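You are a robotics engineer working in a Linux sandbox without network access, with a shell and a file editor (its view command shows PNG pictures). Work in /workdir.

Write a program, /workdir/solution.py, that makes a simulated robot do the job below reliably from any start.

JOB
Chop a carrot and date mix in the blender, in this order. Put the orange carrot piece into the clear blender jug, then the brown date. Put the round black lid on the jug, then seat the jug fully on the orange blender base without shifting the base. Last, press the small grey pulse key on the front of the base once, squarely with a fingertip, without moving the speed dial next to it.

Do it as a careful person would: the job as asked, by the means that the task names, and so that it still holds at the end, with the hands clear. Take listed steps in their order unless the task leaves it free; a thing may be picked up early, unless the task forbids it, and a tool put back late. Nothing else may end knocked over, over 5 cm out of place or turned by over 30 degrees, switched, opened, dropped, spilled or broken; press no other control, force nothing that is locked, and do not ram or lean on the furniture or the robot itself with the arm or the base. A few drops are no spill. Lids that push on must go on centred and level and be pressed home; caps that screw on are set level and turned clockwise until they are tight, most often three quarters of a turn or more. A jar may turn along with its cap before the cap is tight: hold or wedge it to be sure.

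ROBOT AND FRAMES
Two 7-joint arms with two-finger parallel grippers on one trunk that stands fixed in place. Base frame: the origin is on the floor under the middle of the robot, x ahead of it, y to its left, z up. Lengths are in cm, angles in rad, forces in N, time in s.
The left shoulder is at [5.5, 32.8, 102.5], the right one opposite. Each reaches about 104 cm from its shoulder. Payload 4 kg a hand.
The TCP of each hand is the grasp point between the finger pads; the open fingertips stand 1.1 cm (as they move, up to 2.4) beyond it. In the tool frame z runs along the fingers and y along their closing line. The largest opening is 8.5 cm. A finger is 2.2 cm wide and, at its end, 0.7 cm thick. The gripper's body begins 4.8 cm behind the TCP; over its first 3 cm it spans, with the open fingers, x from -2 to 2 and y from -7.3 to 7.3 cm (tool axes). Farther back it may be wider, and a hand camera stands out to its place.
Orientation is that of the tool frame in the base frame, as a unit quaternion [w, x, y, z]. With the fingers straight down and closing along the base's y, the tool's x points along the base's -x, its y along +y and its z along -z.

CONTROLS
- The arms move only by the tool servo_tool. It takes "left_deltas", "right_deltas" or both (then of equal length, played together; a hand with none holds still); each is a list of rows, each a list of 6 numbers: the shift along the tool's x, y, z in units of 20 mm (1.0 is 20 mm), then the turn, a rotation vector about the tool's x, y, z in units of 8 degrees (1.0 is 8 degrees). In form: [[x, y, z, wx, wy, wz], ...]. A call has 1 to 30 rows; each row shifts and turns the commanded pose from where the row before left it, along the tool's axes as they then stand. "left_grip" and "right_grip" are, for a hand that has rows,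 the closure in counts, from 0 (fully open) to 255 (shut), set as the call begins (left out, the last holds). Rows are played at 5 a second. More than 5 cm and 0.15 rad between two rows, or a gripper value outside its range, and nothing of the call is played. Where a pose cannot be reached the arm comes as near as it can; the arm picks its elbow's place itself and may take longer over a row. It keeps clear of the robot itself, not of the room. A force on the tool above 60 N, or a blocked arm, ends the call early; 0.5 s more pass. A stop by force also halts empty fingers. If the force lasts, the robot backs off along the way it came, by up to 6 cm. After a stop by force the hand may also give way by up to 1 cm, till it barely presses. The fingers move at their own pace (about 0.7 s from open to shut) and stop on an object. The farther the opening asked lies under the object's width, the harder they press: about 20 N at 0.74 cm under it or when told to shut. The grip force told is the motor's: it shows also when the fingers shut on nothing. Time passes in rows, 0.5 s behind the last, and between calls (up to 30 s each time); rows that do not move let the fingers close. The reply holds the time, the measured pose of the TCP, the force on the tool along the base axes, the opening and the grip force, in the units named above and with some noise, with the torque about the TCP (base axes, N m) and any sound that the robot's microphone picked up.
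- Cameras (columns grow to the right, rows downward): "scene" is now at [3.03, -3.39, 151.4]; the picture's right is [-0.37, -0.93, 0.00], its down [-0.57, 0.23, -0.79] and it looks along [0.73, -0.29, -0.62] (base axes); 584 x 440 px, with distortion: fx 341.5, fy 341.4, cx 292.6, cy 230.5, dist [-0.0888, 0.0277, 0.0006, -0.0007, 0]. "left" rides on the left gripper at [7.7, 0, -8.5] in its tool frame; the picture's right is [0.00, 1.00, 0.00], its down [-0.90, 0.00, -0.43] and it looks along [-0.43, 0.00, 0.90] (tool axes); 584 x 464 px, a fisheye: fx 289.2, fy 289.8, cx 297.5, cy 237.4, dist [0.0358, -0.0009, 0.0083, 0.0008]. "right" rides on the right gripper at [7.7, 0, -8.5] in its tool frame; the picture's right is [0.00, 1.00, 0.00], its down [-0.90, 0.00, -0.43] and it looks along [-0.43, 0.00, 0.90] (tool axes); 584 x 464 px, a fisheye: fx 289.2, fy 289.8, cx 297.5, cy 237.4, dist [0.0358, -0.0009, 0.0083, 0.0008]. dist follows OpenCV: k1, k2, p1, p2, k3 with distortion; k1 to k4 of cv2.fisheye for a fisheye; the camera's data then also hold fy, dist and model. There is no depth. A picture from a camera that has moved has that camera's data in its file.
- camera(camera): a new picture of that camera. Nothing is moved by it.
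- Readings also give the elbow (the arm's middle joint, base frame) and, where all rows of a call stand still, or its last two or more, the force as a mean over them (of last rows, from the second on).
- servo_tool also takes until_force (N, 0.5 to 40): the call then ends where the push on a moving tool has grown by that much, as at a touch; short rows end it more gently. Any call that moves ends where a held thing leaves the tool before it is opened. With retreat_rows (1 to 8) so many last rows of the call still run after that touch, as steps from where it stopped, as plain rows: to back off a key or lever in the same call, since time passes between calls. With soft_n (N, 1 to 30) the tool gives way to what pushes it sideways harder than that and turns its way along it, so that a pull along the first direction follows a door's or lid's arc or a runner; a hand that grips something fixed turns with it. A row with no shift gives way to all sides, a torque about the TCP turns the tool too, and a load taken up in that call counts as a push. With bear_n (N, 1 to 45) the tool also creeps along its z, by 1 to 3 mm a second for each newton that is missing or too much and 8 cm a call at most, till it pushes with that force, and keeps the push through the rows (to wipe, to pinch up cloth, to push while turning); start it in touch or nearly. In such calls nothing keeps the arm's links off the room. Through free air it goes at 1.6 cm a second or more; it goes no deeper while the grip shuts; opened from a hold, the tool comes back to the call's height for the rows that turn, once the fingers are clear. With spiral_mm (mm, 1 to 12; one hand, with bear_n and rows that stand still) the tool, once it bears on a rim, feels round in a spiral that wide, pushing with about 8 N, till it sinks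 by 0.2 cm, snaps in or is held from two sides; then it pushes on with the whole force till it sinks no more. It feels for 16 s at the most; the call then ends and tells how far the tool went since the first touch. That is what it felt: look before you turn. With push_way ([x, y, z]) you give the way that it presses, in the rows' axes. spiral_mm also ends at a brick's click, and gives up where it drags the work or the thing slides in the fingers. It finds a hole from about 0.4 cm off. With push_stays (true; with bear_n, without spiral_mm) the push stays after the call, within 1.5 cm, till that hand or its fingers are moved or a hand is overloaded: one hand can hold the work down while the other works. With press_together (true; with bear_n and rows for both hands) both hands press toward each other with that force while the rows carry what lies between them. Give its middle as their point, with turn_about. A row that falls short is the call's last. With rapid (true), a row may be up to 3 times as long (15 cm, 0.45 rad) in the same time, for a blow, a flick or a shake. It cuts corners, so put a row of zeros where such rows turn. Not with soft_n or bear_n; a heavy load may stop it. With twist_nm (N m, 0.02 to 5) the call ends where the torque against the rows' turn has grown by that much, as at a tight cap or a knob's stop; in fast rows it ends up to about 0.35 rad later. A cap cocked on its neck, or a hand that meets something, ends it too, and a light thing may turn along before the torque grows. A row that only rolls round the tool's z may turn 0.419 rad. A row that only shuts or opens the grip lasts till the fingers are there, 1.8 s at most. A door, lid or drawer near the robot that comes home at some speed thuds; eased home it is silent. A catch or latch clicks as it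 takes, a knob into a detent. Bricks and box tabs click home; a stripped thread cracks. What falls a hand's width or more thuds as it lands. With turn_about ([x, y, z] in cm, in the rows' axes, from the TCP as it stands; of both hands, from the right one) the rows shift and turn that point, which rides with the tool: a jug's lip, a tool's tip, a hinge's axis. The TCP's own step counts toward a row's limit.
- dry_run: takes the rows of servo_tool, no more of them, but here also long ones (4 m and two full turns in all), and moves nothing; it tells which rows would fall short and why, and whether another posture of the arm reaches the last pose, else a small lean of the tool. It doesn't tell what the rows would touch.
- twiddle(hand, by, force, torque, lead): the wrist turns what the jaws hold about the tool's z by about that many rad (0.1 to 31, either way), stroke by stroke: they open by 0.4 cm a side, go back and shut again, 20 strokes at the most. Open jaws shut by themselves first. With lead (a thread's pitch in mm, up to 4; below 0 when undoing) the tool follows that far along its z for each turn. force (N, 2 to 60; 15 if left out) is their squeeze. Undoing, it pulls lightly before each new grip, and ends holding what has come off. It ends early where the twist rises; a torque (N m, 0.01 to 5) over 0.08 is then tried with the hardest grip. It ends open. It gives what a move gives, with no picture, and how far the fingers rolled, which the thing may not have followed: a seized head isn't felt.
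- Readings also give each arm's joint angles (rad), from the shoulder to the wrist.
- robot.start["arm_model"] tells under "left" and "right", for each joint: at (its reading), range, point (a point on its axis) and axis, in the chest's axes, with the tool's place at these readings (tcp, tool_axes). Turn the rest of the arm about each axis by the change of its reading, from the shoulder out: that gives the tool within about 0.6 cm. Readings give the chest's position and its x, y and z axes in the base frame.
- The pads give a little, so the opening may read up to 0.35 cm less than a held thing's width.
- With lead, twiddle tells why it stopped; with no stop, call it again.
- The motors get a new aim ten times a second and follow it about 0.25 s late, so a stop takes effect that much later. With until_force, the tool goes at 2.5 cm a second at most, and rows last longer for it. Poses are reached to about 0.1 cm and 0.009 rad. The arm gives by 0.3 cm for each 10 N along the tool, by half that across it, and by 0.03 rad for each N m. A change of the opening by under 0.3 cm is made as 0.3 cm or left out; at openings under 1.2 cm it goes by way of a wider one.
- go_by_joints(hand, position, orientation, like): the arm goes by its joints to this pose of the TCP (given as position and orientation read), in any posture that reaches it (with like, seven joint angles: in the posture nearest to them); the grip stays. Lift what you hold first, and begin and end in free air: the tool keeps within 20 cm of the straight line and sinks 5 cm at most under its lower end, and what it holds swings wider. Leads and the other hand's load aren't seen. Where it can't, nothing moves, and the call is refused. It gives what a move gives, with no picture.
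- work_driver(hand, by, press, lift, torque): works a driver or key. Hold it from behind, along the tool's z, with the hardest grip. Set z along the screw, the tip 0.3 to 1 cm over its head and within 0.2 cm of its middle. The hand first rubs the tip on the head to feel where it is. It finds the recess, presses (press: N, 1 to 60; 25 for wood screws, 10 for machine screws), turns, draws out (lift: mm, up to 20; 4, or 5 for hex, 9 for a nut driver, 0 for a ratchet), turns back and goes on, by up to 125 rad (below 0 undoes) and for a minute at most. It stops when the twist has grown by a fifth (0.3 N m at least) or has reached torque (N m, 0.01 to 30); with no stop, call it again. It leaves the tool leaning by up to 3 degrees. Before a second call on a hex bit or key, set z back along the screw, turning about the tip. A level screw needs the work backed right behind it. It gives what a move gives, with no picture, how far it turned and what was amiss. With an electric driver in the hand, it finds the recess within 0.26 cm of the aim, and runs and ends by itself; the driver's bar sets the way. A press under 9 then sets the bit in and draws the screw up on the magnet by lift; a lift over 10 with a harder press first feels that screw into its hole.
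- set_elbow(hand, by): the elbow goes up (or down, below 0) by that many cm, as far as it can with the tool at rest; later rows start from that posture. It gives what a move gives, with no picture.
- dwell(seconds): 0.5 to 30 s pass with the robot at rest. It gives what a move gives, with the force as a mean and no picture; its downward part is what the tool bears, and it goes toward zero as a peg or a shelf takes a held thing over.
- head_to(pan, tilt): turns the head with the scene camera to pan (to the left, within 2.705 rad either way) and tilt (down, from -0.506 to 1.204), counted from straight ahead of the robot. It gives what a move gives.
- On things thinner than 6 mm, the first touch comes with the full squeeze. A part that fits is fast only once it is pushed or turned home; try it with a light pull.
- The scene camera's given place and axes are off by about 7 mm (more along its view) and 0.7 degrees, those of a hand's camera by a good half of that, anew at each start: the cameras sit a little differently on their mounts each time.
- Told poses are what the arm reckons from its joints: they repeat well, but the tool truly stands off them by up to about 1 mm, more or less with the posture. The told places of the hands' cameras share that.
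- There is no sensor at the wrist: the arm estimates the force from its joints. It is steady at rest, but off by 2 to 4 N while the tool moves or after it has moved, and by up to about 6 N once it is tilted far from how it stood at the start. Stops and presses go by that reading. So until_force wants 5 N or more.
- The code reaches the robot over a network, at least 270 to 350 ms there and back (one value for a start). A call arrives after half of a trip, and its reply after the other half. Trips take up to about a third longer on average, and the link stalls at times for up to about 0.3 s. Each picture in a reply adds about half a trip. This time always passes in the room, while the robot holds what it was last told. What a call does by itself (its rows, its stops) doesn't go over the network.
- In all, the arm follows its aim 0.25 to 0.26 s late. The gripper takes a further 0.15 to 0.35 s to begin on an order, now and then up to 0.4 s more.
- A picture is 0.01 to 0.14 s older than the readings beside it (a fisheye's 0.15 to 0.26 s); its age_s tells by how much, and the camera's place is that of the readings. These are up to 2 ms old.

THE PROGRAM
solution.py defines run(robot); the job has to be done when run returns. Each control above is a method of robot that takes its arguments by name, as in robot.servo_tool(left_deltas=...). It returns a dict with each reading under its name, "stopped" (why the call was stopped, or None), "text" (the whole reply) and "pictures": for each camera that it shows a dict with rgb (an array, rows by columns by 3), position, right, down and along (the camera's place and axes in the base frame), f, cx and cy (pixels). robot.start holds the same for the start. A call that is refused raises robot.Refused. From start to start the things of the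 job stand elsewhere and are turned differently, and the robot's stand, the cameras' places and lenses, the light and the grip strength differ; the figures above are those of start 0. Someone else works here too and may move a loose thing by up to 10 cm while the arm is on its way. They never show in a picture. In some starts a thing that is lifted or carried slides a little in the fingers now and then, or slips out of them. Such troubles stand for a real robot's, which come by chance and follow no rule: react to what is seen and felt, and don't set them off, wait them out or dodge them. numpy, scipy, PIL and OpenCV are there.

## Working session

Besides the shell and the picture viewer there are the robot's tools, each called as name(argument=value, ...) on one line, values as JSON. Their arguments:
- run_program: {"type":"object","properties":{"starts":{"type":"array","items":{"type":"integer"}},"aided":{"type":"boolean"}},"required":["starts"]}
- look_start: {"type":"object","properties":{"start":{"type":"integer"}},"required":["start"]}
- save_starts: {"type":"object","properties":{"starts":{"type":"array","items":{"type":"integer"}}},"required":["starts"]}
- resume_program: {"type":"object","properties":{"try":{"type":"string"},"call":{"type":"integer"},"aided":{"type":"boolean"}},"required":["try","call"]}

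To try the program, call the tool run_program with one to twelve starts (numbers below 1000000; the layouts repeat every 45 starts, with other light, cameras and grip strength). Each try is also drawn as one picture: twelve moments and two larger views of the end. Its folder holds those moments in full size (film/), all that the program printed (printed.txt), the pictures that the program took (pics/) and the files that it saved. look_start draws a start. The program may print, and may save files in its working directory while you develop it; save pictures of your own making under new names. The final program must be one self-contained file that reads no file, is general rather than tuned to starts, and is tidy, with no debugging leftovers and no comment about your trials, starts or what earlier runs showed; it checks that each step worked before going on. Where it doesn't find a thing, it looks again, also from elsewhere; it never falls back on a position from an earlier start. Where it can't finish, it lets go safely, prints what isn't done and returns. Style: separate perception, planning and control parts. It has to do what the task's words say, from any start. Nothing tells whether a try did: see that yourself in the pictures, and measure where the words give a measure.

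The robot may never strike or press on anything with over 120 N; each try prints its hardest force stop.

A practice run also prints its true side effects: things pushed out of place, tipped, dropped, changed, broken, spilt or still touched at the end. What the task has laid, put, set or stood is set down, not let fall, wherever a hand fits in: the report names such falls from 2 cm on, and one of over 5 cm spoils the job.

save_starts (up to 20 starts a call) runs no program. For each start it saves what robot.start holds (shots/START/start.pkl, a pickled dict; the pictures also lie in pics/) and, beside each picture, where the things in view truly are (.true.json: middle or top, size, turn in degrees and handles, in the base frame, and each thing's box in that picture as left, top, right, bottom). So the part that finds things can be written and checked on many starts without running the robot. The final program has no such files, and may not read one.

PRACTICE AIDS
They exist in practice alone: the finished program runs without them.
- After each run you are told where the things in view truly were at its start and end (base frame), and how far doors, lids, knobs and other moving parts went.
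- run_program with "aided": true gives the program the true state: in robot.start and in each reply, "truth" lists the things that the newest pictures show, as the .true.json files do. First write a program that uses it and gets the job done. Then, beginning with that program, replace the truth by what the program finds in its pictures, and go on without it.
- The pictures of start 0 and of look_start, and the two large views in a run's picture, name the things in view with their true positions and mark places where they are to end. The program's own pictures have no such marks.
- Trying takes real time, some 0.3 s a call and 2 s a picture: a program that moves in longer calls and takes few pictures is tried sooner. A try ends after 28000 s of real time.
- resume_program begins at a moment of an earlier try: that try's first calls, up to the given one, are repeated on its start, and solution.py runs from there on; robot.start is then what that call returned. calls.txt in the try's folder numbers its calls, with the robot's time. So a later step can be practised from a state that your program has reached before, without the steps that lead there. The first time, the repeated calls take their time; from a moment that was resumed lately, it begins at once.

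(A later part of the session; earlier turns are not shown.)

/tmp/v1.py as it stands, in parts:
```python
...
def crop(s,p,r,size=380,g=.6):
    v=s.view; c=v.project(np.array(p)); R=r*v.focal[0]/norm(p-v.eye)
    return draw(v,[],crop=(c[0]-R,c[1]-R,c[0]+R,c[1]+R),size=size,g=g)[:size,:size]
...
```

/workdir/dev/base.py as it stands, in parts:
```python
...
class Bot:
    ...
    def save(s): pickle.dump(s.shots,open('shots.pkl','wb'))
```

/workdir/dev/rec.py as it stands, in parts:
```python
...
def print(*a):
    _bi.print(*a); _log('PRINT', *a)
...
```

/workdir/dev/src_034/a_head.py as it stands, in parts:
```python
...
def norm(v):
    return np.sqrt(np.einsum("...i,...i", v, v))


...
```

run_program(starts=[2025,2027,2031,2040,2051,2067,2082,2086,2091,2099,2108,2111], aided=false)

```text
start 2025: the program ran to its end; ended at 367 s after 146 calls; force stops 0; side effects: none; picture: runs/034_start2025/film.png
truly, at the start (base frame, cm): carrot piece middle [54.5, 10.1, 86.3], turned -177.0 degrees; blender jar middle [57.6, -38.1, 97.5], turned 138.0 degrees; date middle [72.9, 16.2, 85.8], turned 74.0 degrees; blender lid middle [58.1, -14.4, 87.5], turned -177.0 degrees; blender jar mouth top [59.2, -36.4, 109.9], turned 138.0 degrees; blender drive top [79.2, -56.4, 101.5], turned -87.0 degrees; blender beater middle [59.2, -36.4, 88.0], turned to -0.0 degrees (shut 0.0, open 360.0); faceted water tumbler middle [64.2, 48.7, 93.8], turned -177.0 degrees; faceted water tumbler middle [73.0, 43.9, 93.8], turned -177.0 degrees; juicer switch middle [72.9, -31.9, 91.5], turned to -0.0 degrees (shut 0.0, open 44.0); faceted water tumbler middle [65.9, 58.5, 93.8], turned -177.0 degrees; 10 litre water bottle middle [29.6, -75.9, 108.0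], turned -177.0 degrees; 20 litre water bottle middle [8.0, -65.9, 111.0], turned -177.0 degrees
truly, at the end (base frame, cm): carrot piece middle [78.6, -53.2, 105.0], turned -78.0 degrees; blender jar middle [77.0, -57.4, 114.0], turned 127.0 degrees; date middle [81.5, -58.1, 104.3], turned -150.0 degrees; blender lid middle [78.8, -56.1, 127.8], turned 150.0 degrees; blender drive top [79.2, -56.4, 101.5], turned -87.0 degrees; blender pulse key middle [68.9, -60.9, 96.4], slid to -0.0 (shut 0.0, open 0.4); blender speed dial middle [67.9, -54.8, 95.7], turned to 0.0 degrees (shut 0.0, open 100.0); blender beater middle [78.8, -56.0, 104.5], turned to 265.3 degrees (shut 0.0, open 360.0); faceted water tumbler middle [64.2, 48.7, 93.8], turned -177.0 degrees; small pail middle [73.2, -77.7, 103.0], turned -177.0 degrees; blender middle [79.1, -56.4, 93.9], turned -87.0 degrees; faceted water tumbler middle [73.0, 43.9, 93.8], turned -177.0 degrees; faceted water tumbler middle [65.9, 58.5, 93.8], turned -177.0 degrees; 10 litre water bottle middle [29.6, -75.9, 108.0], turned -177.0 degrees; milk powder tin middle [73.2, -77.7, 90.7], turned -127.0 degrees
truly, parts that move: blender beater turns from 0 (shut) to 360 (open) degrees: -0 at the start, -0 to 265.9 on the way, 265.3 at the end; juicer switch turns from 0 (shut) to 44 (open) degrees: -0 at the start, -0 to -0 on the way, -0 at the end; blender speed dial turns from 0 (shut) to 100 (open) degrees: 0 at the start, 0 to 0 on the way, 0 at the end; blender pulse key slides from 0 (shut) to 4 (open) mm: -0 at the start, -0 to 4 on the way, -0 at the end; tin low cupboard door turns from 0 (shut) to 100 (open) degrees: 0 at the start, 0 to 0 on the way, 0 at the end
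Done.

start 2027: the program ran to its end; ended at 299 s after 121 calls; force stops 0; side effects: none; picture: runs/034_start2027/film.png
truly, at the start (base frame, cm): carrot piece middle [29.8, 51.0, 86.3], turned -133.0 degrees; blender jar middle [65.9, 19.0, 97.5], turned -178.0 degrees; date middle [43.2, 47.0, 85.8], turned -154.0 degrees; blender lid middle [49.5, 36.1, 87.5], turned -133.0 degrees; blender jar mouth top [65.8, 21.2, 109.9], turned -178.0 degrees; blender drive top [94.1, 21.0, 101.5], turned -43.0 degrees; blender pulse key middle [89.9, 10.6, 96.4], slid to -0.0 (shut 0.0, open 0.4); blender speed dial middle [84.9, 14.3, 95.7], turned to 0.0 degrees (shut 0.0, open 100.0); 10 litre water bottle middle [72.5, -27.7, 108.0], turned -133.0 degrees; 20 litre water bottle middle [50.2, -35.7, 111.0], turned -133.0 degrees; steel table spoon middle [47.7, 56.3, 94.1], turned 48.0 degrees; steel table spoon middle [46.6, 62.4, 94.1], turned -24.0 degrees; cutlery basket middle [51.3, 60.2, 91.5], turned -133.0 degrees; steel table spoon middle [56.4, 61.3, 94.0], turned -169.0 degrees; deep plastic bowl middle [62.1, -58.2, 115.4], turned -133.0 degrees; dish liquid bottle middle [34.3, -44.2, 102.9], turned -103.0 degrees
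truly, at the end (base frame, cm): carrot piece middle [95.5, 18.8, 105.5], turned 147.0 degrees; blender jar middle [92.9, 18.9, 114.0], turned 161.0 degrees; date middle [94.9, 17.3, 104.0], turned 17.0 degrees; blender lid middle [93.8, 21.1, 127.8], turned -145.0 degrees; blender drive top [94.1, 21.0, 101.5], turned -42.0 degrees; blender pulse key middle [89.9, 10.6, 96.4], slid to -0.0 (shut 0.0, open 0.4); blender speed dial middle [84.9, 14.3, 95.7], turned to 0.0 degrees (shut 0.0, open 100.0); 10 litre water bottle middle [72.5, -27.7, 108.0], turned -133.0 degrees; 20 litre water bottle middle [50.2, -35.7, 111.0], turned -133.0 degrees; juicer switch middle [72.4, 34.1, 91.5], turned to -0.0 degrees (shut 0.0, open 44.0); blender beater middle [93.7, 21.0, 104.5], turned to 19180.5 degrees (shut 0.0, open 360.0); centrifugal juicer middle [70.0, 44.1, 102.9], turned -43.0 degrees; blender middle [94.0, 21.0, 93.9], turned -42.0 degrees; deep plastic bowl middle [62.1, -58.2, 115.4], turned -133.0 degrees; dish liquid bottle middle [34.3, -44.2, 102.9], turned -103.0 degrees; two-tier dish rack middle [62.1, -58.2, 102.6], turned -133.0 degrees
truly, parts that move: blender pulse key slides from 0 (shut) to 4 (open) mm: -0 at the start, -0 to 4 on the way, -0 at the end; blender speed dial turns from 0 (shut) to 100 (open) degrees: 0 at the start, 0 to 0 on the way, 0 at the end; juicer switch turns from 0 (shut) to 44 (open) degrees: -0 at the start, -0 to -0 on the way, -0 at the end; blender beater turns from 0 (shut) to 360 (open) degrees: -0 at the start, -2.5 to 19180.5 on the way, 19180.5 at the end
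Done.

start 2031: the program ran to its end; ended at 305 s after 119 calls; force stops 0; side effects: none; picture: runs/034_start2031/film.png
truly, at the start (base frame, cm): carrot piece middle [32.3, 48.1, 86.3], turned -133.0 degrees; blender jar middle [68.0, 15.5, 97.5], turned -178.0 degrees; date middle [30.4, 54.5, 85.8], turned 67.0 degrees; blender lid middle [51.9, 32.9, 87.5], turned -133.0 degrees; blender jar mouth top [67.9, 17.8, 109.9], turned -178.0 degrees; blender drive top [96.2, 17.2, 101.5], turned -43.0 degrees; blender speed dial middle [87.0, 10.6, 95.7], turned to 0.0 degrees (shut 0.0, open 100.0); 20 litre water bottle middle [51.5, -38.9, 111.0], turned -133.0 degrees; dish liquid bottle middle [35.5, -47.2, 102.9], turned -103.0 degrees; steel table spoon middle [50.3, 53.1, 94.1], turned 47.0 degrees; steel table spoon middle [49.3, 59.2, 94.1], turned -25.0 degrees; cutlery basket middle [54.0, 57.0, 91.5], turned -133.0 degrees; steel table spoon middle [59.1, 58.0, 94.0], turned -169.0 degrees; steel table spoon middle [54.7, 62.1, 94.0], turned -97.0 degrees; 10 litre water bottle middle [73.9, -31.2, 108.0], turned -133.0 degrees; centrifugal juicer middle [72.5, 40.6, 102.9], turned -43.0 degrees
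truly, at the end (base frame, cm): carrot piece middle [96.6, 19.3, 105.0], turned 80.0 degrees; blender jar middle [95.4, 15.0, 114.0], turned 156.0 degrees; blender lid middle [96.4, 17.2, 127.8], turned -149.0 degrees; blender jar mouth top [96.3, 17.1, 126.5], turned 156.0 degrees; blender drive top [96.2, 17.2, 101.5], turned -43.0 degrees; blender pulse key middle [91.9, 6.8, 96.4], slid to -0.0 (shut 0.0, open 0.4); blender speed dial middle [87.0, 10.6, 95.7], turned to 0.0 degrees (shut 0.0, open 100.0); blender beater middle [96.3, 17.1, 104.5], turned to 14421.5 degrees (shut 0.0, open 360.0); 10 litre water bottle middle [73.9, -31.2, 108.0], turned -133.0 degrees; juicer switch middle [74.7, 30.6, 91.5], turned to -0.0 degrees (shut 0.0, open 44.0); blender middle [96.2, 17.1, 93.9], turned -43.0 degrees; small pail middle [106.7, -2.3, 103.0], turned -133.0 degrees; centrifugal juicer middle [72.5, 40.6, 102.9], turned -43.0 degrees; milk powder tin middle [106.7, -2.3, 90.7], turned -83.0 degrees; 20 litre water bottle middle [51.5, -38.9, 111.0], turned -133.0 degrees
truly, parts that move: blender speed dial turns from 0 (shut) to 100 (open) degrees: 0 at the start, 0 to 0 on the way, 0 at the end; tin low cupboard door turns from 0 (shut) to 100 (open) degrees: 0 at the start, 0 to 0 on the way, 0 at the end; juicer switch turns from 0 (shut) to 44 (open) degrees: -0 at the start, -0 to -0 on the way, -0 at the end; blender beater turns from 0 (shut) to 360 (open) degrees: -0 at the start, -16.5 to 14421.5 on the way, 14421.5 at the end; blender pulse key slides from 0 (shut) to 4 (open) mm: -0 at the start, -0 to 4 on the way, -0 at the end
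Done.

start 2040: the program ran to its end; ended at 308 s after 112 calls; force stops 0; side effects: none; picture: runs/034_start2040/film.png
truly, at the start (base frame, cm): carrot piece middle [37.7, 43.7, 86.3], turned -140.0 degrees; blender jar middle [69.5, 7.4, 97.5], turned 175.0 degrees; date middle [51.7, 39.6, 85.8], turned -104.0 degrees; blender lid middle [55.4, 26.4, 87.5], turned -140.0 degrees; blender jar mouth top [69.7, 9.7, 109.9], turned 175.0 degrees; blender drive top [97.8, 6.0, 101.5], turned -50.0 degrees; blender pulse key middle [92.4, -3.9, 96.4], slid to -0.0 (shut 0.0, open 0.4); blender speed dial middle [87.9, 0.4, 95.7], turned to 0.0 degrees (shut 0.0, open 100.0); 20 litre water bottle middle [47.2, -44.9, 111.0], turned -140.0 degrees; steel table spoon middle [56.1, 46.7, 94.1], turned 40.0 degrees; 10 litre water bottle middle [70.3, -39.7, 108.0], turned -140.0 degrees; steel table spoon middle [55.7, 52.9, 94.1], turned -32.0 degrees; steel table spoon middle [62.2, 45.3, 94.1], turned 112.0 degrees; dish liquid bottle middle [30.3, -51.4, 102.9], turned -110.0 degrees; cutlery basket middle [60.2, 50.2, 91.5], turned -140.0 degrees; steel table spoon middle [65.3, 50.6, 94.0], turned -176.0 degrees
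truly, at the end (base frame, cm): carrot piece middle [96.4, 3.5, 105.0], turned 46.0 degrees; blender jar middle [96.2, 4.2, 114.0], turned 140.0 degrees; date middle [100.6, 8.1, 104.2], turned 128.0 degrees; blender lid middle [97.7, 6.0, 127.8], turned -140.0 degrees; blender jar mouth top [97.7, 6.0, 126.5], turned 140.0 degrees; blender drive top [97.8, 6.0, 101.5], turned -50.0 degrees; blender pulse key middle [92.4, -3.9, 96.4], slid to -0.0 (shut 0.0, open 0.4); blender speed dial middle [87.9, 0.4, 95.7], turned to 0.0 degrees (shut 0.0, open 100.0); juicer switch middle [77.9, 21.7, 91.5], turned to -0.0 degrees (shut 0.0, open 44.0); blender beater middle [97.7, 6.0, 104.5], turned to 37.4 degrees (shut 0.0, open 360.0); centrifugal juicer middle [76.7, 31.8, 102.9], turned -50.0 degrees; blender middle [97.7, 5.9, 93.9], turned -50.0 degrees; centrifugal juicer plug middle [84.9, 51.5, 114.0], turned -50.0 degrees; steel table spoon middle [62.2, 45.3, 94.1], turned 112.0 degrees; steel table spoon middle [56.1, 46.7, 94.1], turned 40.0 degrees; centrifugal juicer cord middle [83.6, 48.5, 93.5]
truly, parts that move: blender pulse key slides from 0 (shut) to 4 (open) mm: -0 at the start, -0 to 4 on the way, -0 at the end; blender speed dial turns from 0 (shut) to 100 (open) degrees: 0 at the start, 0 to 0 on the way, 0 at the end; tin low cupboard door turns from 0 (shut) to 100 (open) degrees: 0 at the start, 0 to 0 on the way, 0 at the end; juicer switch turns from 0 (shut) to 44 (open) degrees: -0 at the start, -0 to -0 on the way, -0 at the end; blender beater turns from 0 (shut) to 360 (open) degrees: -0 at the start, -0 to 40.1 on the way, 37.4 at the end
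Done.

start 2051: the program ran to its end; ended at 357 s after 135 calls; force stops 0; side effects: none; picture: runs/034_start2051/film.png
truly, at the start (base frame, cm): carrot piece middle [51.1, -37.5, 86.3], turned 139.0 degrees; blender jar middle [20.1, -74.5, 97.5], turned 94.0 degrees; date middle [58.2, -43.9, 85.8], turned -136.0 degrees; blender lid middle [36.8, -57.7, 87.5], turned 139.0 degrees; steel table spoon middle [56.9, -55.3, 94.1], turned -41.0 degrees; steel table spoon middle [56.5, -61.5, 94.1], turned 31.0 degrees; cutlery basket middle [61.0, -58.8, 91.5], turned 139.0 degrees; steel table spoon middle [66.1, -59.2, 94.0], turned 175.0 degrees; steel table spoon middle [62.1, -63.8, 94.0], turned 103.0 degrees
truly, at the end (base frame, cm): carrot piece middle [26.0, -102.6, 105.7], turned 3.0 degrees; blender jar middle [21.1, -101.8, 114.0], turned 66.0 degrees; date middle [25.9, -100.1, 104.1], turned -45.0 degrees; blender lid middle [23.1, -102.7, 127.8], turned 111.0 degrees; blender drive top [23.0, -102.7, 101.5], turned -131.0 degrees; blender pulse key middle [12.5, -98.8, 96.4], slid to -0.0 (shut 0.0, open 0.4); blender speed dial middle [16.0, -93.7, 95.7], turned to 0.0 degrees (shut 0.0, open 100.0); blender beater middle [23.1, -102.7, 104.5], turned to 12464.2 degrees (shut 0.0, open 360.0); blender middle [22.9, -102.6, 93.9], turned -131.0 degrees; juicer switch middle [35.5, -80.6, 91.5], turned to -0.0 degrees (shut 0.0, open 44.0); small pail middle [4.0, -113.9, 103.0], turned 139.0 degrees; 10 litre water bottle middle [-26.3, -82.5, 108.0], turned 139.0 degrees; centrifugal juicer middle [45.3, -77.9, 102.9], turned -131.0 degrees
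truly, parts that move: blender speed dial turns from 0 (shut) to 100 (open) degrees: 0 at the start, 0 to 0 on the way, 0 at the end; blender pulse key slides from 0 (shut) to 4 (open) mm: -0 at the start, -0 to 4 on the way, -0 at the end; juicer switch turns from 0 (shut) to 44 (open) degrees: -0 at the start, -0 to -0 on the way, -0 at the end; tin low cupboard door turns from 0 (shut) to 100 (open) degrees: 0 at the start, 0 to 0 on the way, 0 at the end; blender beater turns from 0 (shut) to 360 (open) degrees: -0 at the start, -0 to 12464.2 on the way, 12464.2 at the end
Done.

start 2067: the program ran to its end; ended at 355 s after 136 calls; force stops 0; side effects: none; picture: runs/034_start2067/film.png
truly, at the start (base frame, cm): carrot piece middle [52.6, -35.8, 86.3], turned 138.0 degrees; blender jar middle [21.1, -72.4, 97.5], turned 93.0 degrees; date middle [48.6, -48.8, 85.8], turned -93.0 degrees; blender lid middle [36.5, -54.6, 87.5], turned 144.0 degrees; blender jar mouth top [23.3, -72.2, 109.9], turned 93.0 degrees; blender drive top [23.6, -100.5, 101.5], turned -132.0 degrees; blender pulse key middle [13.1, -96.6, 96.4], slid to -0.0 (shut 0.0, open 0.4); blender speed dial middle [16.7, -91.5, 95.7], turned to 0.0 degrees (shut 0.0, open 100.0); steel table spoon middle [58.1, -53.6, 94.1], turned -42.0 degrees; steel table spoon middle [64.2, -52.4, 94.1], turned -114.0 degrees; steel table spoon middle [57.6, -59.9, 94.1], turned 30.0 degrees; steel table spoon middle [67.3, -57.7, 94.0], turned 174.0 degrees; cutlery basket middle [62.1, -57.2, 91.5], turned 138.0 degrees; steel table spoon middle [63.2, -62.3, 94.0], turned 102.0 degrees; faceted water tumbler middle [89.4, -24.6, 93.8], turned 138.0 degrees; faceted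 water tumbler middle [86.5, -15.0, 93.8], turned 138.0 degrees
truly, at the end (base frame, cm): carrot piece middle [24.5, -98.4, 106.0], turned 93.0 degrees; blender jar middle [21.5, -99.6, 114.0], turned 64.0 degrees; date middle [21.5, -97.3, 104.0], turned -147.0 degrees; blender lid middle [23.8, -100.5, 127.8], turned 74.0 degrees; blender pulse key middle [13.1, -96.6, 96.4], slid to -0.0 (shut 0.0, open 0.4); blender speed dial middle [16.7, -91.5, 95.7], turned to 0.0 degrees (shut 0.0, open 100.0); blender middle [23.5, -100.5, 93.9], turned -132.0 degrees; juicer switch middle [36.3, -78.6, 91.5], turned to -0.0 degrees (shut 0.0, open 44.0); 10 litre water bottle middle [-25.5, -79.7, 108.0], turned 138.0 degrees; small pail middle [4.4, -111.6, 103.0], turned 138.0 degrees; centrifugal juicer middle [46.2, -76.1, 102.9], turned -132.0 degrees
truly, parts that move: blender pulse key slides from 0 (shut) to 4 (open) mm: -0 at the start, -0 to 4 on the way, -0 at the end; blender speed dial turns from 0 (shut) to 100 (open) degrees: 0 at the start, 0 to 0 on the way, 0 at the end; juicer switch turns from 0 (shut) to 44 (open) degrees: -0 at the start, -0 to -0 on the way, -0 at the end; blender beater turns from 0 (shut) to 360 (open) degrees: -0 at the start, -20.9 to 12809.6 on the way, 12809.6 at the end
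Done.

start 2082: the program ran to its end; ended at 316 s after 123 calls; force stops 0; side effects: none; picture: runs/034_start2082/film.png
truly, at the start (base frame, cm): carrot piece middle [55.6, 6.1, 86.3], turned -179.0 degrees; blender jar middle [57.6, -42.1, 97.5], turned 136.0 degrees; date middle [51.9, -5.8, 85.8], turned -107.0 degrees; blender lid middle [58.6, -18.5, 87.5], turned -179.0 degrees; blender jar mouth top [59.1, -40.5, 109.9], turned 136.0 degrees; blender pulse key middle [68.3, -65.3, 96.4], slid to -0.0 (shut 0.0, open 0.4); blender speed dial middle [67.5, -59.1, 95.7], turned to 0.0 degrees (shut 0.0, open 100.0); blender beater middle [59.1, -40.5, 88.0], turned to -0.0 degrees (shut 0.0, open 360.0); juicer switch middle [73.0, -36.3, 91.5], turned to -0.0 degrees (shut 0.0, open 44.0); centrifugal juicer middle [78.5, -27.7, 102.9], turned -89.0 degrees; faceted water tumbler middle [66.1, 44.4, 93.8], turned -179.0 degrees; steel table spoon middle [75.7, -8.0, 94.1], turned 73.0 degrees; steel table spoon middle [71.8, -3.1, 94.1], turned 1.0 degrees; faceted water tumbler middle [68.1, 54.2, 93.8], turned -179.0 degrees; faceted water tumbler middle [74.8, 39.5, 93.8], turned -179.0 degrees; blender middle [78.5, -61.0, 93.9], turned -89.0 degrees
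truly, at the end (base frame, cm): carrot piece middle [76.9, -59.5, 105.1], turned -24.0 degrees; blender jar middle [76.2, -62.1, 114.0], turned 112.0 degrees; date middle [74.7, -62.4, 104.2], turned -63.0 degrees; blender lid middle [78.2, -61.1, 127.8], turned 163.0 degrees; blender drive top [78.6, -61.0, 101.5], turned -89.0 degrees; blender pulse key middle [68.3, -65.3, 96.4], slid to -0.0 (shut 0.0, open 0.4); blender speed dial middle [67.5, -59.1, 95.7], turned to 0.0 degrees (shut 0.0, open 100.0); blender beater middle [78.3, -61.2, 104.5], turned to 8415.1 degrees (shut 0.0, open 360.0); small pail middle [72.2, -82.2, 103.0], turned -179.0 degrees; faceted water tumbler middle [66.1, 44.4, 93.8], turned -179.0 degrees; 10 litre water bottle middle [28.6, -79.3, 108.0], turned -179.0 degrees; blender middle [78.5, -61.0, 93.9], turned -89.0 degrees; faceted water tumbler middle [68.1, 54.2, 93.8], turned -179.0 degrees; faceted water tumbler middle [74.8, 39.5, 93.8], turned -179.0 degrees; milk powder tin middle [72.2, -82.2, 90.7], turned -129.0 degrees; juicer switch middle [73.0, -36.3, 91.5], turned to -0.0 degrees (shut 0.0, open 44.0)
truly, parts that move: blender pulse key slides from 0 (shut) to 4 (open) mm: -0 at the start, -0 to 4 on the way, -0 at the end; blender speed dial turns from 0 (shut) to 100 (open) degrees: 0 at the start, 0 to 0 on the way, 0 at the end; blender beater turns from 0 (shut) to 360 (open) degrees: -0 at the start, -7.5 to 8431.4 on the way, 8415.1 at the end; juicer switch turns from 0 (shut) to 44 (open) degrees: -0 at the start, -0 to -0 on the way, -0 at the end
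Done.

start 2086: the program ran to its end; ended at 306 s after 117 calls; force stops 0; side effects: none; picture: runs/034_start2086/film.png
truly, at the start (base frame, cm): carrot piece middle [61.8, -1.4, 86.3], turned 174.0 degrees; blender jar middle [57.5, -49.5, 97.5], turned 129.0 degrees; date middle [61.8, -8.2, 85.8], turned -177.0 degrees; blender lid middle [61.5, -26.2, 87.5], turned 174.0 degrees; blender drive top [75.9, -70.9, 101.5], turned -96.0 degrees; blender pulse key middle [65.0, -73.8, 96.4], slid to -0.0 (shut 0.0, open 0.4); blender speed dial middle [65.1, -67.6, 95.7], turned to 0.0 degrees (shut 0.0, open 100.0); blender beater middle [59.2, -48.1, 88.0], turned to -0.0 degrees (shut 0.0, open 360.0); juicer switch middle [73.5, -45.7, 91.5], turned to -0.0 degrees (shut 0.0, open 44.0); steel table spoon middle [79.9, -18.1, 94.1], turned 66.0 degrees; centrifugal juicer middle [80.1, -37.9, 102.9], turned -96.0 degrees; steel table spoon middle [76.6, -12.7, 94.1], turned -6.0 degrees; steel table spoon middle [85.8, -16.7, 94.0], turned 138.0 degrees; steel table spoon middle [80.9, -8.1, 94.1], turned -78.0 degrees; faceted water tumbler middle [77.2, 35.2, 93.8], turned 174.0 degrees; cutlery basket middle [82.0, -13.3, 91.5], turned 174.0 degrees
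truly, at the end (base frame, cm): carrot piece middle [78.6, -70.6, 105.0], turned 166.0 degrees; blender jar middle [73.7, -71.5, 114.0], turned 108.0 degrees; date middle [76.3, -73.6, 104.2], turned -107.0 degrees; blender lid middle [76.0, -70.7, 127.8], turned 143.0 degrees; blender drive top [75.9, -70.9, 101.5], turned -96.0 degrees; blender pulse key middle [65.1, -73.8, 96.4], slid to -0.0 (shut 0.0, open 0.4); blender speed dial middle [65.1, -67.6, 95.7], turned to 0.0 degrees (shut 0.0, open 100.0); blender beater middle [75.9, -70.8, 104.5], turned to -25.2 degrees (shut 0.0, open 360.0); small pail middle [66.7, -91.1, 103.0], turned 174.0 degrees; 10 litre water bottle middle [23.9, -82.5, 108.0], turned 174.0 degrees; blender middle [75.8, -70.9, 93.9], turned -96.0 degrees; milk powder tin middle [66.7, -91.1, 90.7], turned -136.0 degrees; faceted water tumbler middle [77.2, 35.2, 93.8], turned 174.0 degrees
truly, parts that move: blender pulse key slides from 0 (shut) to 4 (open) mm: -0 at the start, -0 to 4 on the way, -0 at the end; blender speed dial turns from 0 (shut) to 100 (open) degrees: 0 at the start, 0 to 0 on the way, 0 at the end; blender beater turns from 0 (shut) to 360 (open) degrees: -0 at the start, -44.5 to -0 on the way, -25.2 at the end; juicer switch turns from 0 (shut) to 44 (open) degrees: -0 at the start, -0 to -0 on the way, -0 at the end; tin low cupboard door turns from 0 (shut) to 100 (open) degrees: 0 at the start, 0 to 0 on the way, 0 at the end
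Done.

start 2091: the program ran to its end; ended at 370 s after 145 calls; force stops 0; side effects: none; picture: runs/034_start2091/film.png
truly, at the start (base frame, cm): carrot piece middle [54.7, 2.9, 86.3], turned -180.0 degrees; blender jar middle [55.7, -45.4, 97.5], turned 135.0 degrees; date middle [68.0, 7.2, 85.8], turned 57.0 degrees; blender lid middle [57.2, -21.8, 87.5], turned -180.0 degrees; blender jar mouth top [57.3, -43.8, 109.9], turned 135.0 degrees; blender beater middle [57.3, -43.8, 88.0], turned to -0.0 degrees (shut 0.0, open 360.0); faceted water tumbler middle [66.1, 40.9, 93.8], turned -180.0 degrees; faceted water tumbler middle [68.3, 50.7, 93.8], turned -180.0 degrees; juicer switch middle [71.2, -39.9, 91.5], turned to -0.0 degrees (shut 0.0, open 44.0); faceted water tumbler middle [74.7, 35.8, 93.8], turned -180.0 degrees; steel table spoon middle [70.7, -6.7, 94.1], turned 0.0 degrees
truly, at the end (base frame, cm): carrot piece middle [78.7, -63.9, 105.8], turned -174.0 degrees; blender jar middle [74.4, -65.5, 114.0], turned 115.0 degrees; date middle [72.8, -63.7, 104.1], turned -100.0 degrees; blender lid middle [76.5, -64.5, 127.8], turned 165.0 degrees; blender drive top [76.4, -64.7, 101.5], turned -90.0 degrees; blender pulse key middle [65.9, -68.8, 96.4], slid to -0.0 (shut 0.0, open 0.4); blender speed dial middle [65.2, -62.6, 95.7], turned to 0.0 degrees (shut 0.0, open 100.0); blender beater middle [76.4, -64.5, 104.5], turned to 14697.5 degrees (shut 0.0, open 360.0); small pail middle [69.5, -85.7, 103.0], turned -180.0 degrees; faceted water tumbler middle [66.1, 40.9, 93.8], turned -180.0 degrees; 10 litre water bottle middle [25.9, -81.9, 108.0], turned -180.0 degrees; blender middle [76.3, -64.7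, 93.9], turned -90.0 degrees; faceted water tumbler middle [68.3, 50.7, 93.8], turned -180.0 degrees; faceted water tumbler middle [74.7, 35.8, 93.8], turned -180.0 degrees; milk powder tin middle [69.5, -85.7, 90.7], turned -130.0 degrees; juicer switch middle [71.2, -39.9, 91.5], turned to -0.0 degrees (shut 0.0, open 44.0)
truly, parts that move: blender beater turns from 0 (shut) to 360 (open) degrees: -0 at the start, -0 to 14697.5 on the way, 14697.5 at the end; juicer switch turns from 0 (shut) to 44 (open) degrees: -0 at the start, -0 to -0 on the way, -0 at the end; blender speed dial turns from 0 (shut) to 100 (open) degrees: 0 at the start, 0 to 0 on the way, 0 at the end; blender pulse key slides from 0 (shut) to 4 (open) mm: -0 at the start, -0 to 4 on the way, -0 at the end
Done.

start 2099: the program ran to its end; ended at 305 s after 116 calls; force stops 0; side effects: none; picture: runs/034_start2099/film.png
truly, at the start (base frame, cm): carrot piece middle [58.4, 10.9, 86.3], turned -175.0 degrees; blender jar middle [63.1, -37.1, 97.5], turned 140.0 degrees; date middle [56.8, 19.8, 85.8], turned -132.0 degrees; blender lid middle [62.8, -13.5, 87.5], turned -175.0 degrees; blender jar mouth top [64.6, -35.4, 109.9], turned 140.0 degrees; blender drive top [85.2, -54.8, 101.5], turned -85.0 degrees; blender speed dial middle [73.9, -53.5, 95.7], turned to 0.0 degrees (shut 0.0, open 100.0); blender beater middle [64.6, -35.4, 88.0], turned to -0.0 degrees (shut 0.0, open 360.0); faceted water tumbler middle [66.8, 49.7, 93.8], turned -175.0 degrees; 20 litre water bottle middle [14.4, -66.6, 111.0], turned -175.0 degrees; 10 litre water bottle middle [36.3, -75.9, 108.0], turned -175.0 degrees; faceted water tumbler middle [75.7, 45.3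, 93.8], turned -175.0 degrees; faceted water tumbler middle [68.2, 59.6, 93.8], turned -175.0 degrees
truly, at the end (base frame, cm): carrot piece middle [86.0, -51.9, 105.8], turned 70.0 degrees; blender jar middle [83.8, -56.5, 114.0], turned 145.0 degrees; date middle [83.6, -51.1, 104.1], turned 23.0 degrees; blender lid middle [85.1, -54.5, 127.9], turned 155.0 degrees; blender drive top [85.2, -54.8, 101.5], turned -85.0 degrees; blender pulse key middle [75.1, -59.6, 96.4], slid to -0.0 (shut 0.0, open 0.4); blender speed dial middle [73.9, -53.5, 95.7], turned to 0.0 degrees (shut 0.0, open 100.0); blender beater middle [85.1, -54.7, 104.5], turned to 14448.3 degrees (shut 0.0, open 360.0); juicer switch middle [78.2, -30.4, 91.5], turned to -0.0 degrees (shut 0.0, open 44.0); blender middle [85.1, -54.8, 93.9], turned -85.0 degrees; faceted water tumbler middle [66.8, 49.7, 93.8], turned -175.0 degrees; centrifugal juicer middle [83.2, -21.5, 102.9], turned -85.0 degrees; small pail middle [79.9, -76.3, 103.0], turned -175.0 degrees; faceted water tumbler middle [75.7, 45.3, 93.8], turned -175.0 degrees; faceted water tumbler middle [68.2, 59.6, 93.8], turned -175.0 degrees
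truly, parts that move: blender speed dial turns from 0 (shut) to 100 (open) degrees: 0 at the start, 0 to 0 on the way, 0 at the end; blender beater turns from 0 (shut) to 360 (open) degrees: -0 at the start, -19.2 to 14448.3 on the way, 14448.3 at the end; juicer switch turns from 0 (shut) to 44 (open) degrees: -0 at the start, -0 to -0 on the way, -0 at the end; blender pulse key slides from 0 (shut) to 4 (open) mm: -0 at the start, -0 to 4 on the way, -0 at the end
Done.

start 2108: the program ran to its end; ended at 323 s after 121 calls; force stops 0; side effects: none; picture: runs/034_start2108/film.png
truly, at the start (base frame, cm): carrot piece middle [57.4, -2.9, 86.3], turned 177.0 degrees; blender jar middle [55.8, -51.2, 97.5], turned 132.0 degrees; date middle [56.5, 4.8, 85.8], turned 52.0 degrees; blender lid middle [58.5, -27.7, 87.5], turned 177.0 degrees; blender pulse key middle [64.7, -75.0, 96.4], slid to -0.0 (shut 0.0, open 0.4); blender speed dial middle [64.4, -68.8, 95.7], turned to 0.0 degrees (shut 0.0, open 100.0); blender beater middle [57.5, -49.6, 88.0], turned to -0.0 degrees (shut 0.0, open 360.0); juicer switch middle [71.6, -46.5, 91.5], turned to -0.0 degrees (shut 0.0, open 44.0); steel table spoon middle [76.4, -18.5, 94.1], turned 69.0 degrees; steel table spoon middle [72.9, -13.3, 94.1], turned -3.0 degrees; centrifugal juicer middle [77.7, -38.3, 102.9], turned -93.0 degrees; faceted water tumbler middle [70.8, 34.5, 93.8], turned 177.0 degrees; steel table spoon middle [82.3, -16.9, 94.0], turned 141.0 degrees; steel table spoon middle [76.9, -8.6, 94.1], turned -75.0 degrees; cutlery basket middle [78.3, -13.6, 91.5], turned 177.0 degrees; faceted water tumbler middle [73.5, 44.1, 93.8], turned 177.0 degrees
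truly, at the end (base frame, cm): carrot piece middle [72.5, -71.8, 105.8], turned 177.0 degrees; blender jar middle [73.3, -72.0, 114.0], turned 111.0 degrees; date middle [72.5, -68.8, 104.0], turned 60.0 degrees; blender lid middle [75.5, -71.2, 127.8], turned 146.0 degrees; blender drive top [75.4, -71.5, 101.5], turned -93.0 degrees; blender pulse key middle [64.7, -75.0, 96.4], slid to -0.0 (shut 0.0, open 0.4); blender speed dial middle [64.4, -68.8, 95.7], turned to 0.0 degrees (shut 0.0, open 100.0); blender beater middle [75.4, -71.2, 104.5], turned to 14450.9 degrees (shut 0.0, open 360.0); small pail middle [67.4, -92.2, 103.0], turned 177.0 degrees; 10 litre water bottle middle [24.1, -86.0, 108.0], turned 177.0 degrees; blender middle [75.3, -71.5, 93.9], turned -93.0 degrees; faceted water tumbler middle [70.8, 34.5, 93.8], turned 177.0 degrees; milk powder tin middle [67.4, -92.2, 90.7], turned -133.0 degrees; faceted water tumbler middle [73.5, 44.1, 93.8], turned 177.0 degrees; juicer switch middle [71.6, -46.5, 91.5], turned to -0.0 degrees (shut 0.0, open 44.0)
truly, parts that move: blender pulse key slides from 0 (shut) to 4 (open) mm: -0 at the start, -0 to 4 on the way, -0 at the end; blender speed dial turns from 0 (shut) to 100 (open) degrees: 0 at the start, 0 to 0 on the way, 0 at the end; blender beater turns from 0 (shut) to 360 (open) degrees: -0 at the start, -0 to 14450.9 on the way, 14450.9 at the end; juicer switch turns from 0 (shut) to 44 (open) degrees: -0 at the start, -0 to -0 on the way, -0 at the end; tin low cupboard door turns from 0 (shut) to 100 (open) degrees: 0 at the start, 0 to 0 on the way, 0 at the end
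Done.

start 2111: the program ran to its end; ended at 338 s after 128 calls; force stops 0; side effects: none; picture: runs/034_start2111/film.png
truly, at the start (base frame, cm): carrot piece middle [60.1, -0.4, 86.3], turned 174.0 degrees; blender jar middle [55.7, -48.5, 97.5], turned 129.0 degrees; date middle [70.7, 4.7, 85.8], turned -83.0 degrees; blender lid middle [59.8, -25.2, 87.5], turned 174.0 degrees; blender pulse key middle [63.2, -72.8, 96.4], slid to -0.0 (shut 0.0, open 0.4); blender beater middle [57.4, -47.1, 88.0], turned to -0.0 degrees (shut 0.0, open 360.0); juicer switch middle [71.8, -44.7, 91.5], turned to -0.0 degrees (shut 0.0, open 44.0); faceted water tumbler middle [75.7, 36.1, 93.8], turned 174.0 degrees
truly, at the end (base frame, cm): carrot piece middle [73.1, -67.4, 105.0], turned 102.0 degrees; blender jar middle [71.9, -70.6, 114.0], turned 104.0 degrees; date middle [71.7, -73.2, 104.3], turned -49.0 degrees; blender lid middle [74.2, -70.0, 127.8], turned 139.0 degrees; blender drive top [74.1, -70.0, 101.5], turned -96.0 degrees; blender pulse key middle [63.2, -72.8, 96.4], slid to -0.0 (shut 0.0, open 0.4); blender speed dial middle [63.2, -66.6, 95.7], turned to 0.0 degrees (shut 0.0, open 100.0); blender beater middle [74.0, -70.1, 104.5], turned to 10011.9 degrees (shut 0.0, open 360.0); small pail middle [64.8, -90.1, 103.0], turned 174.0 degrees; 10 litre water bottle middle [22.0, -81.4, 108.0], turned 174.0 degrees; blender middle [74.0, -70.0, 93.9], turned -96.0 degrees; milk powder tin middle [64.8, -90.1, 90.7], turned -136.0 degrees; faceted water tumbler middle [75.7, 36.1, 93.8], turned 174.0 degrees
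truly, parts that move: blender pulse key slides from 0 (shut) to 4 (open) mm: -0 at the start, -0 to 4 on the way, -0 at the end; blender beater turns from 0 (shut) to 360 (open) degrees: -0 at the start, -54.7 to 10016.4 on the way, 10011.9 at the end; juicer switch turns from 0 (shut) to 44 (open) degrees: -0 at the start, -0 to -0 on the way, -0 at the end; blender speed dial turns from 0 (shut) to 100 (open) degrees: 0 at the start, 0 to 0 on the way, 0 at the end; tin low cupboard door turns from 0 (shut) to 100 (open) degrees: 0 at the start, 0 to 0 on the way, 0 at the end
Done.
```

```bash
cd /workdir; ls runs/034_start2031/pics | grep png | tr '\n' ' '; ls runs/034_start2031/film; cat runs/034_*/printed.txt
```

```text
000_left.png 000_right.png 000_scene.png 007_left.png 018_left.png 021_left.png 025_left.png 032_left.png 038_left.png 046_left.png 049_left.png 053_left.png 057_left.png 062_left.png 069_left.png 075_left.png 078_left.png 080_scene.png 081_left.png 087_left.png 092_left.png 098_left.png 101_left.png 107_left.png 109_left.png 110_left.png 114_left.png 129_left.png 135_right.png 137_right.png 00_0s.png
01_23s.png
02_39s.png
03_62s.png
04_80s.png
05_105s.png
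06_126s.png
07_153s.png
08_177s.png
09_226s.png
10_268s.png
11_305s.png
Done.
Done.
Done.
Done.
Done.
Done.
Done.
Done.
Done.
Done.
Done.
Done.
```

View /workdir/runs/034_start2031/film.png

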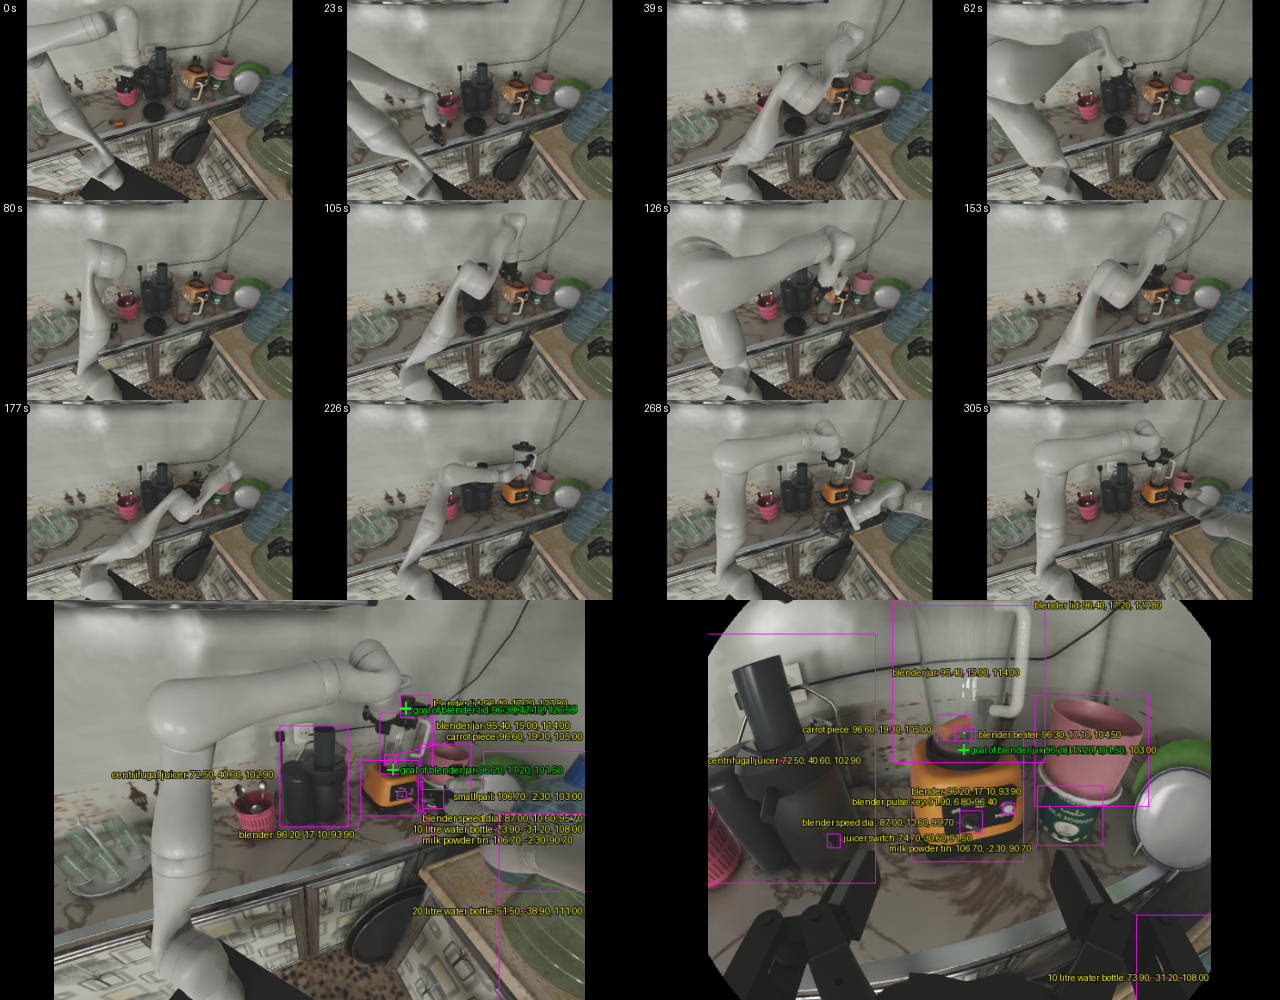

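```bash
cd /workdir && python - <<'EOF'
import json,glob,numpy as np
from PIL import Image
d='runs/034_start2031/pics/'
ims=[Image.open(d+n+'_left.png') for n in ('057','062','078')]
W=sum(i.width for i in ims); s=Image.new('RGB',(W,ims[0].height)); x=0
for i in ims: s.paste(i,(x,0)); x+=i.width
s.save('/tmp/d2031.png')
j=json.load(open(d+'129_left.json')); print({k:j[k] for k in ('position','right','down','along')})
p=np.array(j['position']); r,dn,al=[np.array(j[k]) for k in ('right','down','along')]
x=-0.9*dn-0.43*al; z=-0.43*dn+0.9*al
tcp=p-7.7*x+8.5*z; print('left TCP',tcp.round(1),'from lid middle',(tcp-[96.4,17.2,127.8]).round(1), np.linalg.norm((tcp-[96.4,17.2,127.8])[:2]))
EOF
```

```text
{'position': [72.12, 17.27, 137.9], 'right': [0.0045, -1.0, 0.0011], 'down': [-0.8605, -0.0044, -0.5093], 'along': [0.5093, 0.0014, -0.8605]}
left TCP [ 74.9  17.3 126.8] from lid middle [-21.5   0.1  -1. ] 21.515817133617144
```

View /tmp/d2031.png

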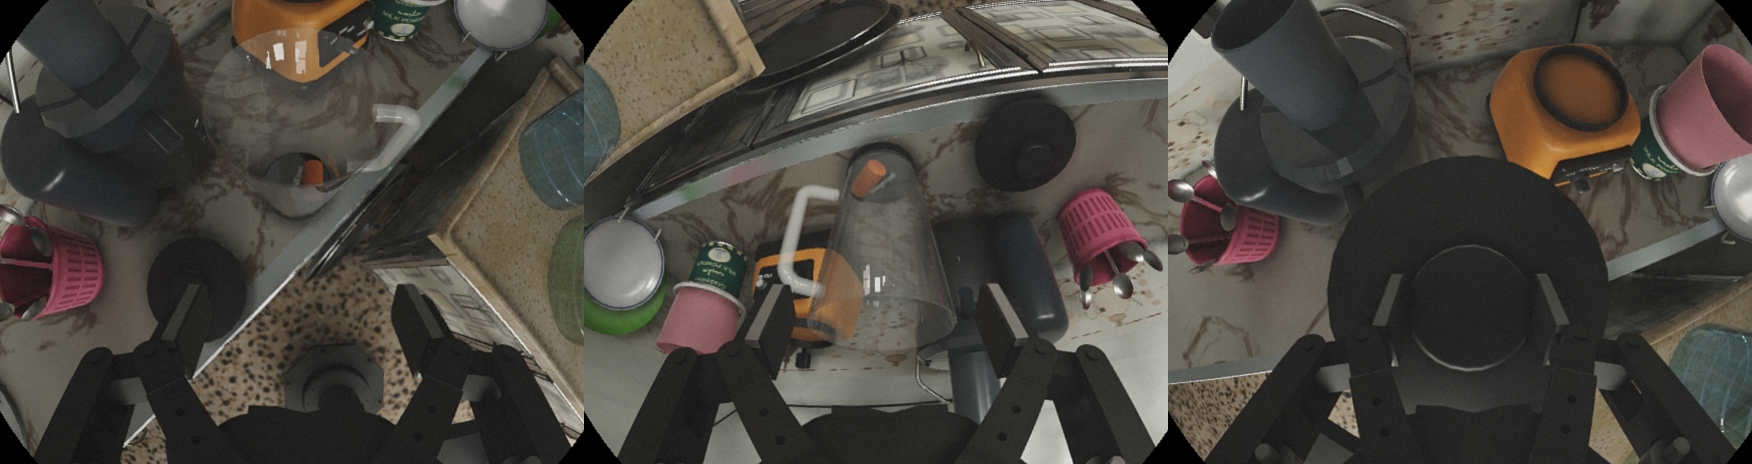

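```bash
cd /workdir && python - <<'EOF'
import json,numpy as np,cv2
from PIL import Image,ImageDraw
d='runs/034_start2031/pics/'
def proj(j,P):
    R=np.array([j['right'],j['down'],j['along']]); c=R@(np.array(P)-j['position'])
    th=np.arctan2(np.hypot(c[0],c[1]),c[2]); k=j['dist']; t=th*(1+sum(k[i]*th**(2*i+2) for i in range(4)))
    u=c[:2]/np.hypot(c[0],c[1])*t
    return j['f']*u[0]+j['cx'], j['f']*u[1]+j['cy']
names=['025','032','046','049','053','057','062','129']
s=Image.new('RGB',(4*400,2*400))
for i,n in enumerate(names):
    j=json.load(open(d+n+'_left.json')); x,y=proj(j,[67.9,17.8,88] if n!='129' else [96.3,17.1,104.5])
    im=Image.open(d+n+'_left.png').convert('RGB').crop((int(x)-50,int(y)-50,int(x)+50,int(y)+50)).resize((400,400),Image.BICUBIC)
    a=(255*(np.array(im)/255.)**0.55).astype(np.uint8); im=Image.fromarray(a); ImageDraw.Draw(im).text((5,5),n,fill=(255,255,0))
    s.paste(im,(i%4*400,i//4*400))
s.save('/tmp/d2031b.png')
EOF
```

```text
(no output)
```

View /tmp/d2031b.png

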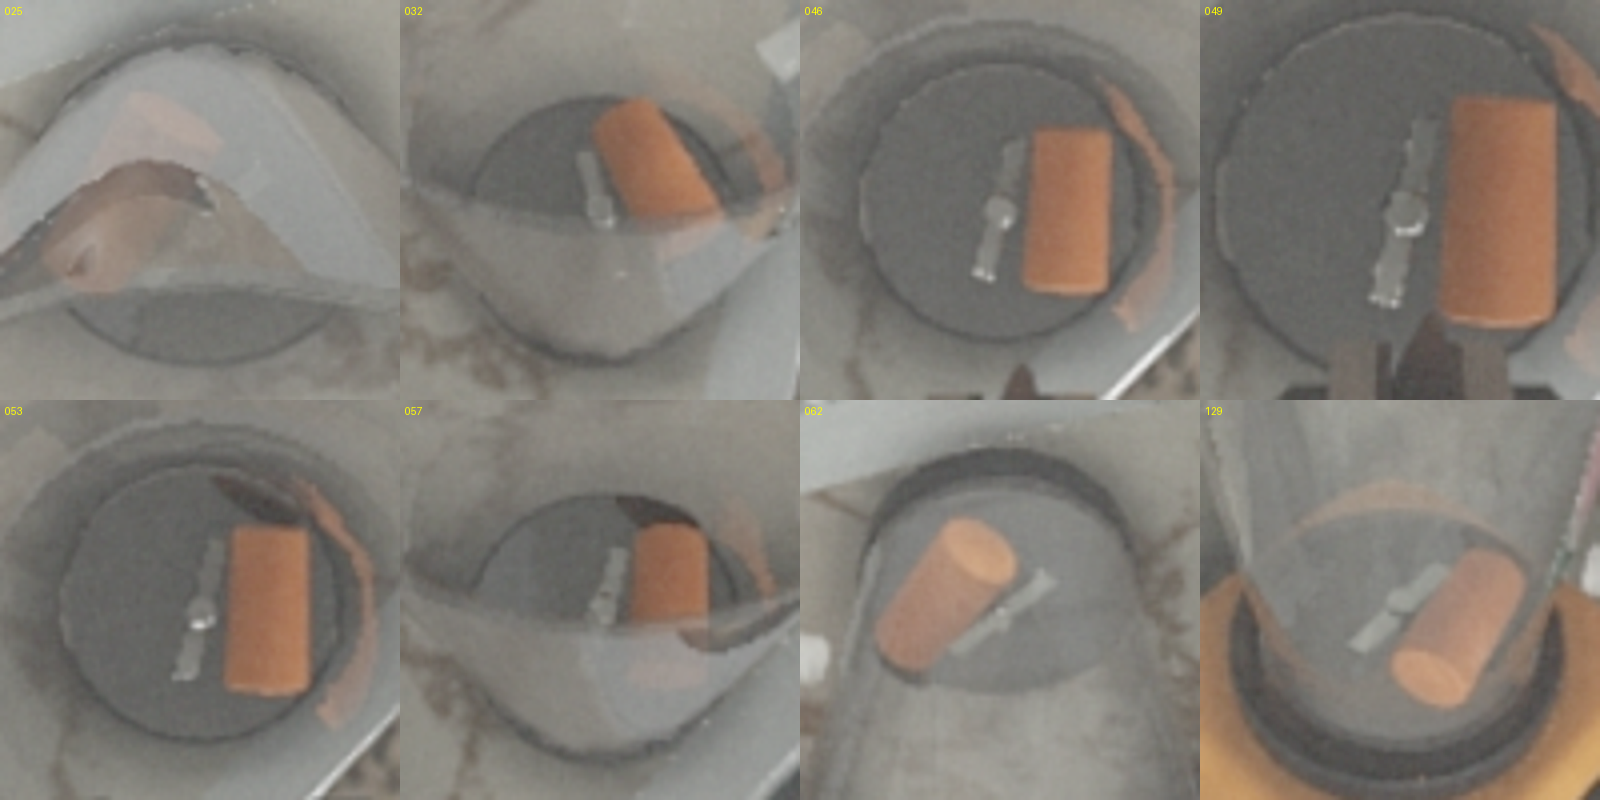

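```bash
cd /workdir; md5sum solution.py; python -c "
print([s%45 for s in [31501,31548,31594,31640,31687,31733,31779,31825,31887,31937,31993,32039]])"
```

```text
30ca0bc4ace92f9a8b2161c5c04412b3  solution.py
[1, 3, 4, 5, 7, 8, 9, 10, 27, 32, 43, 44]
```

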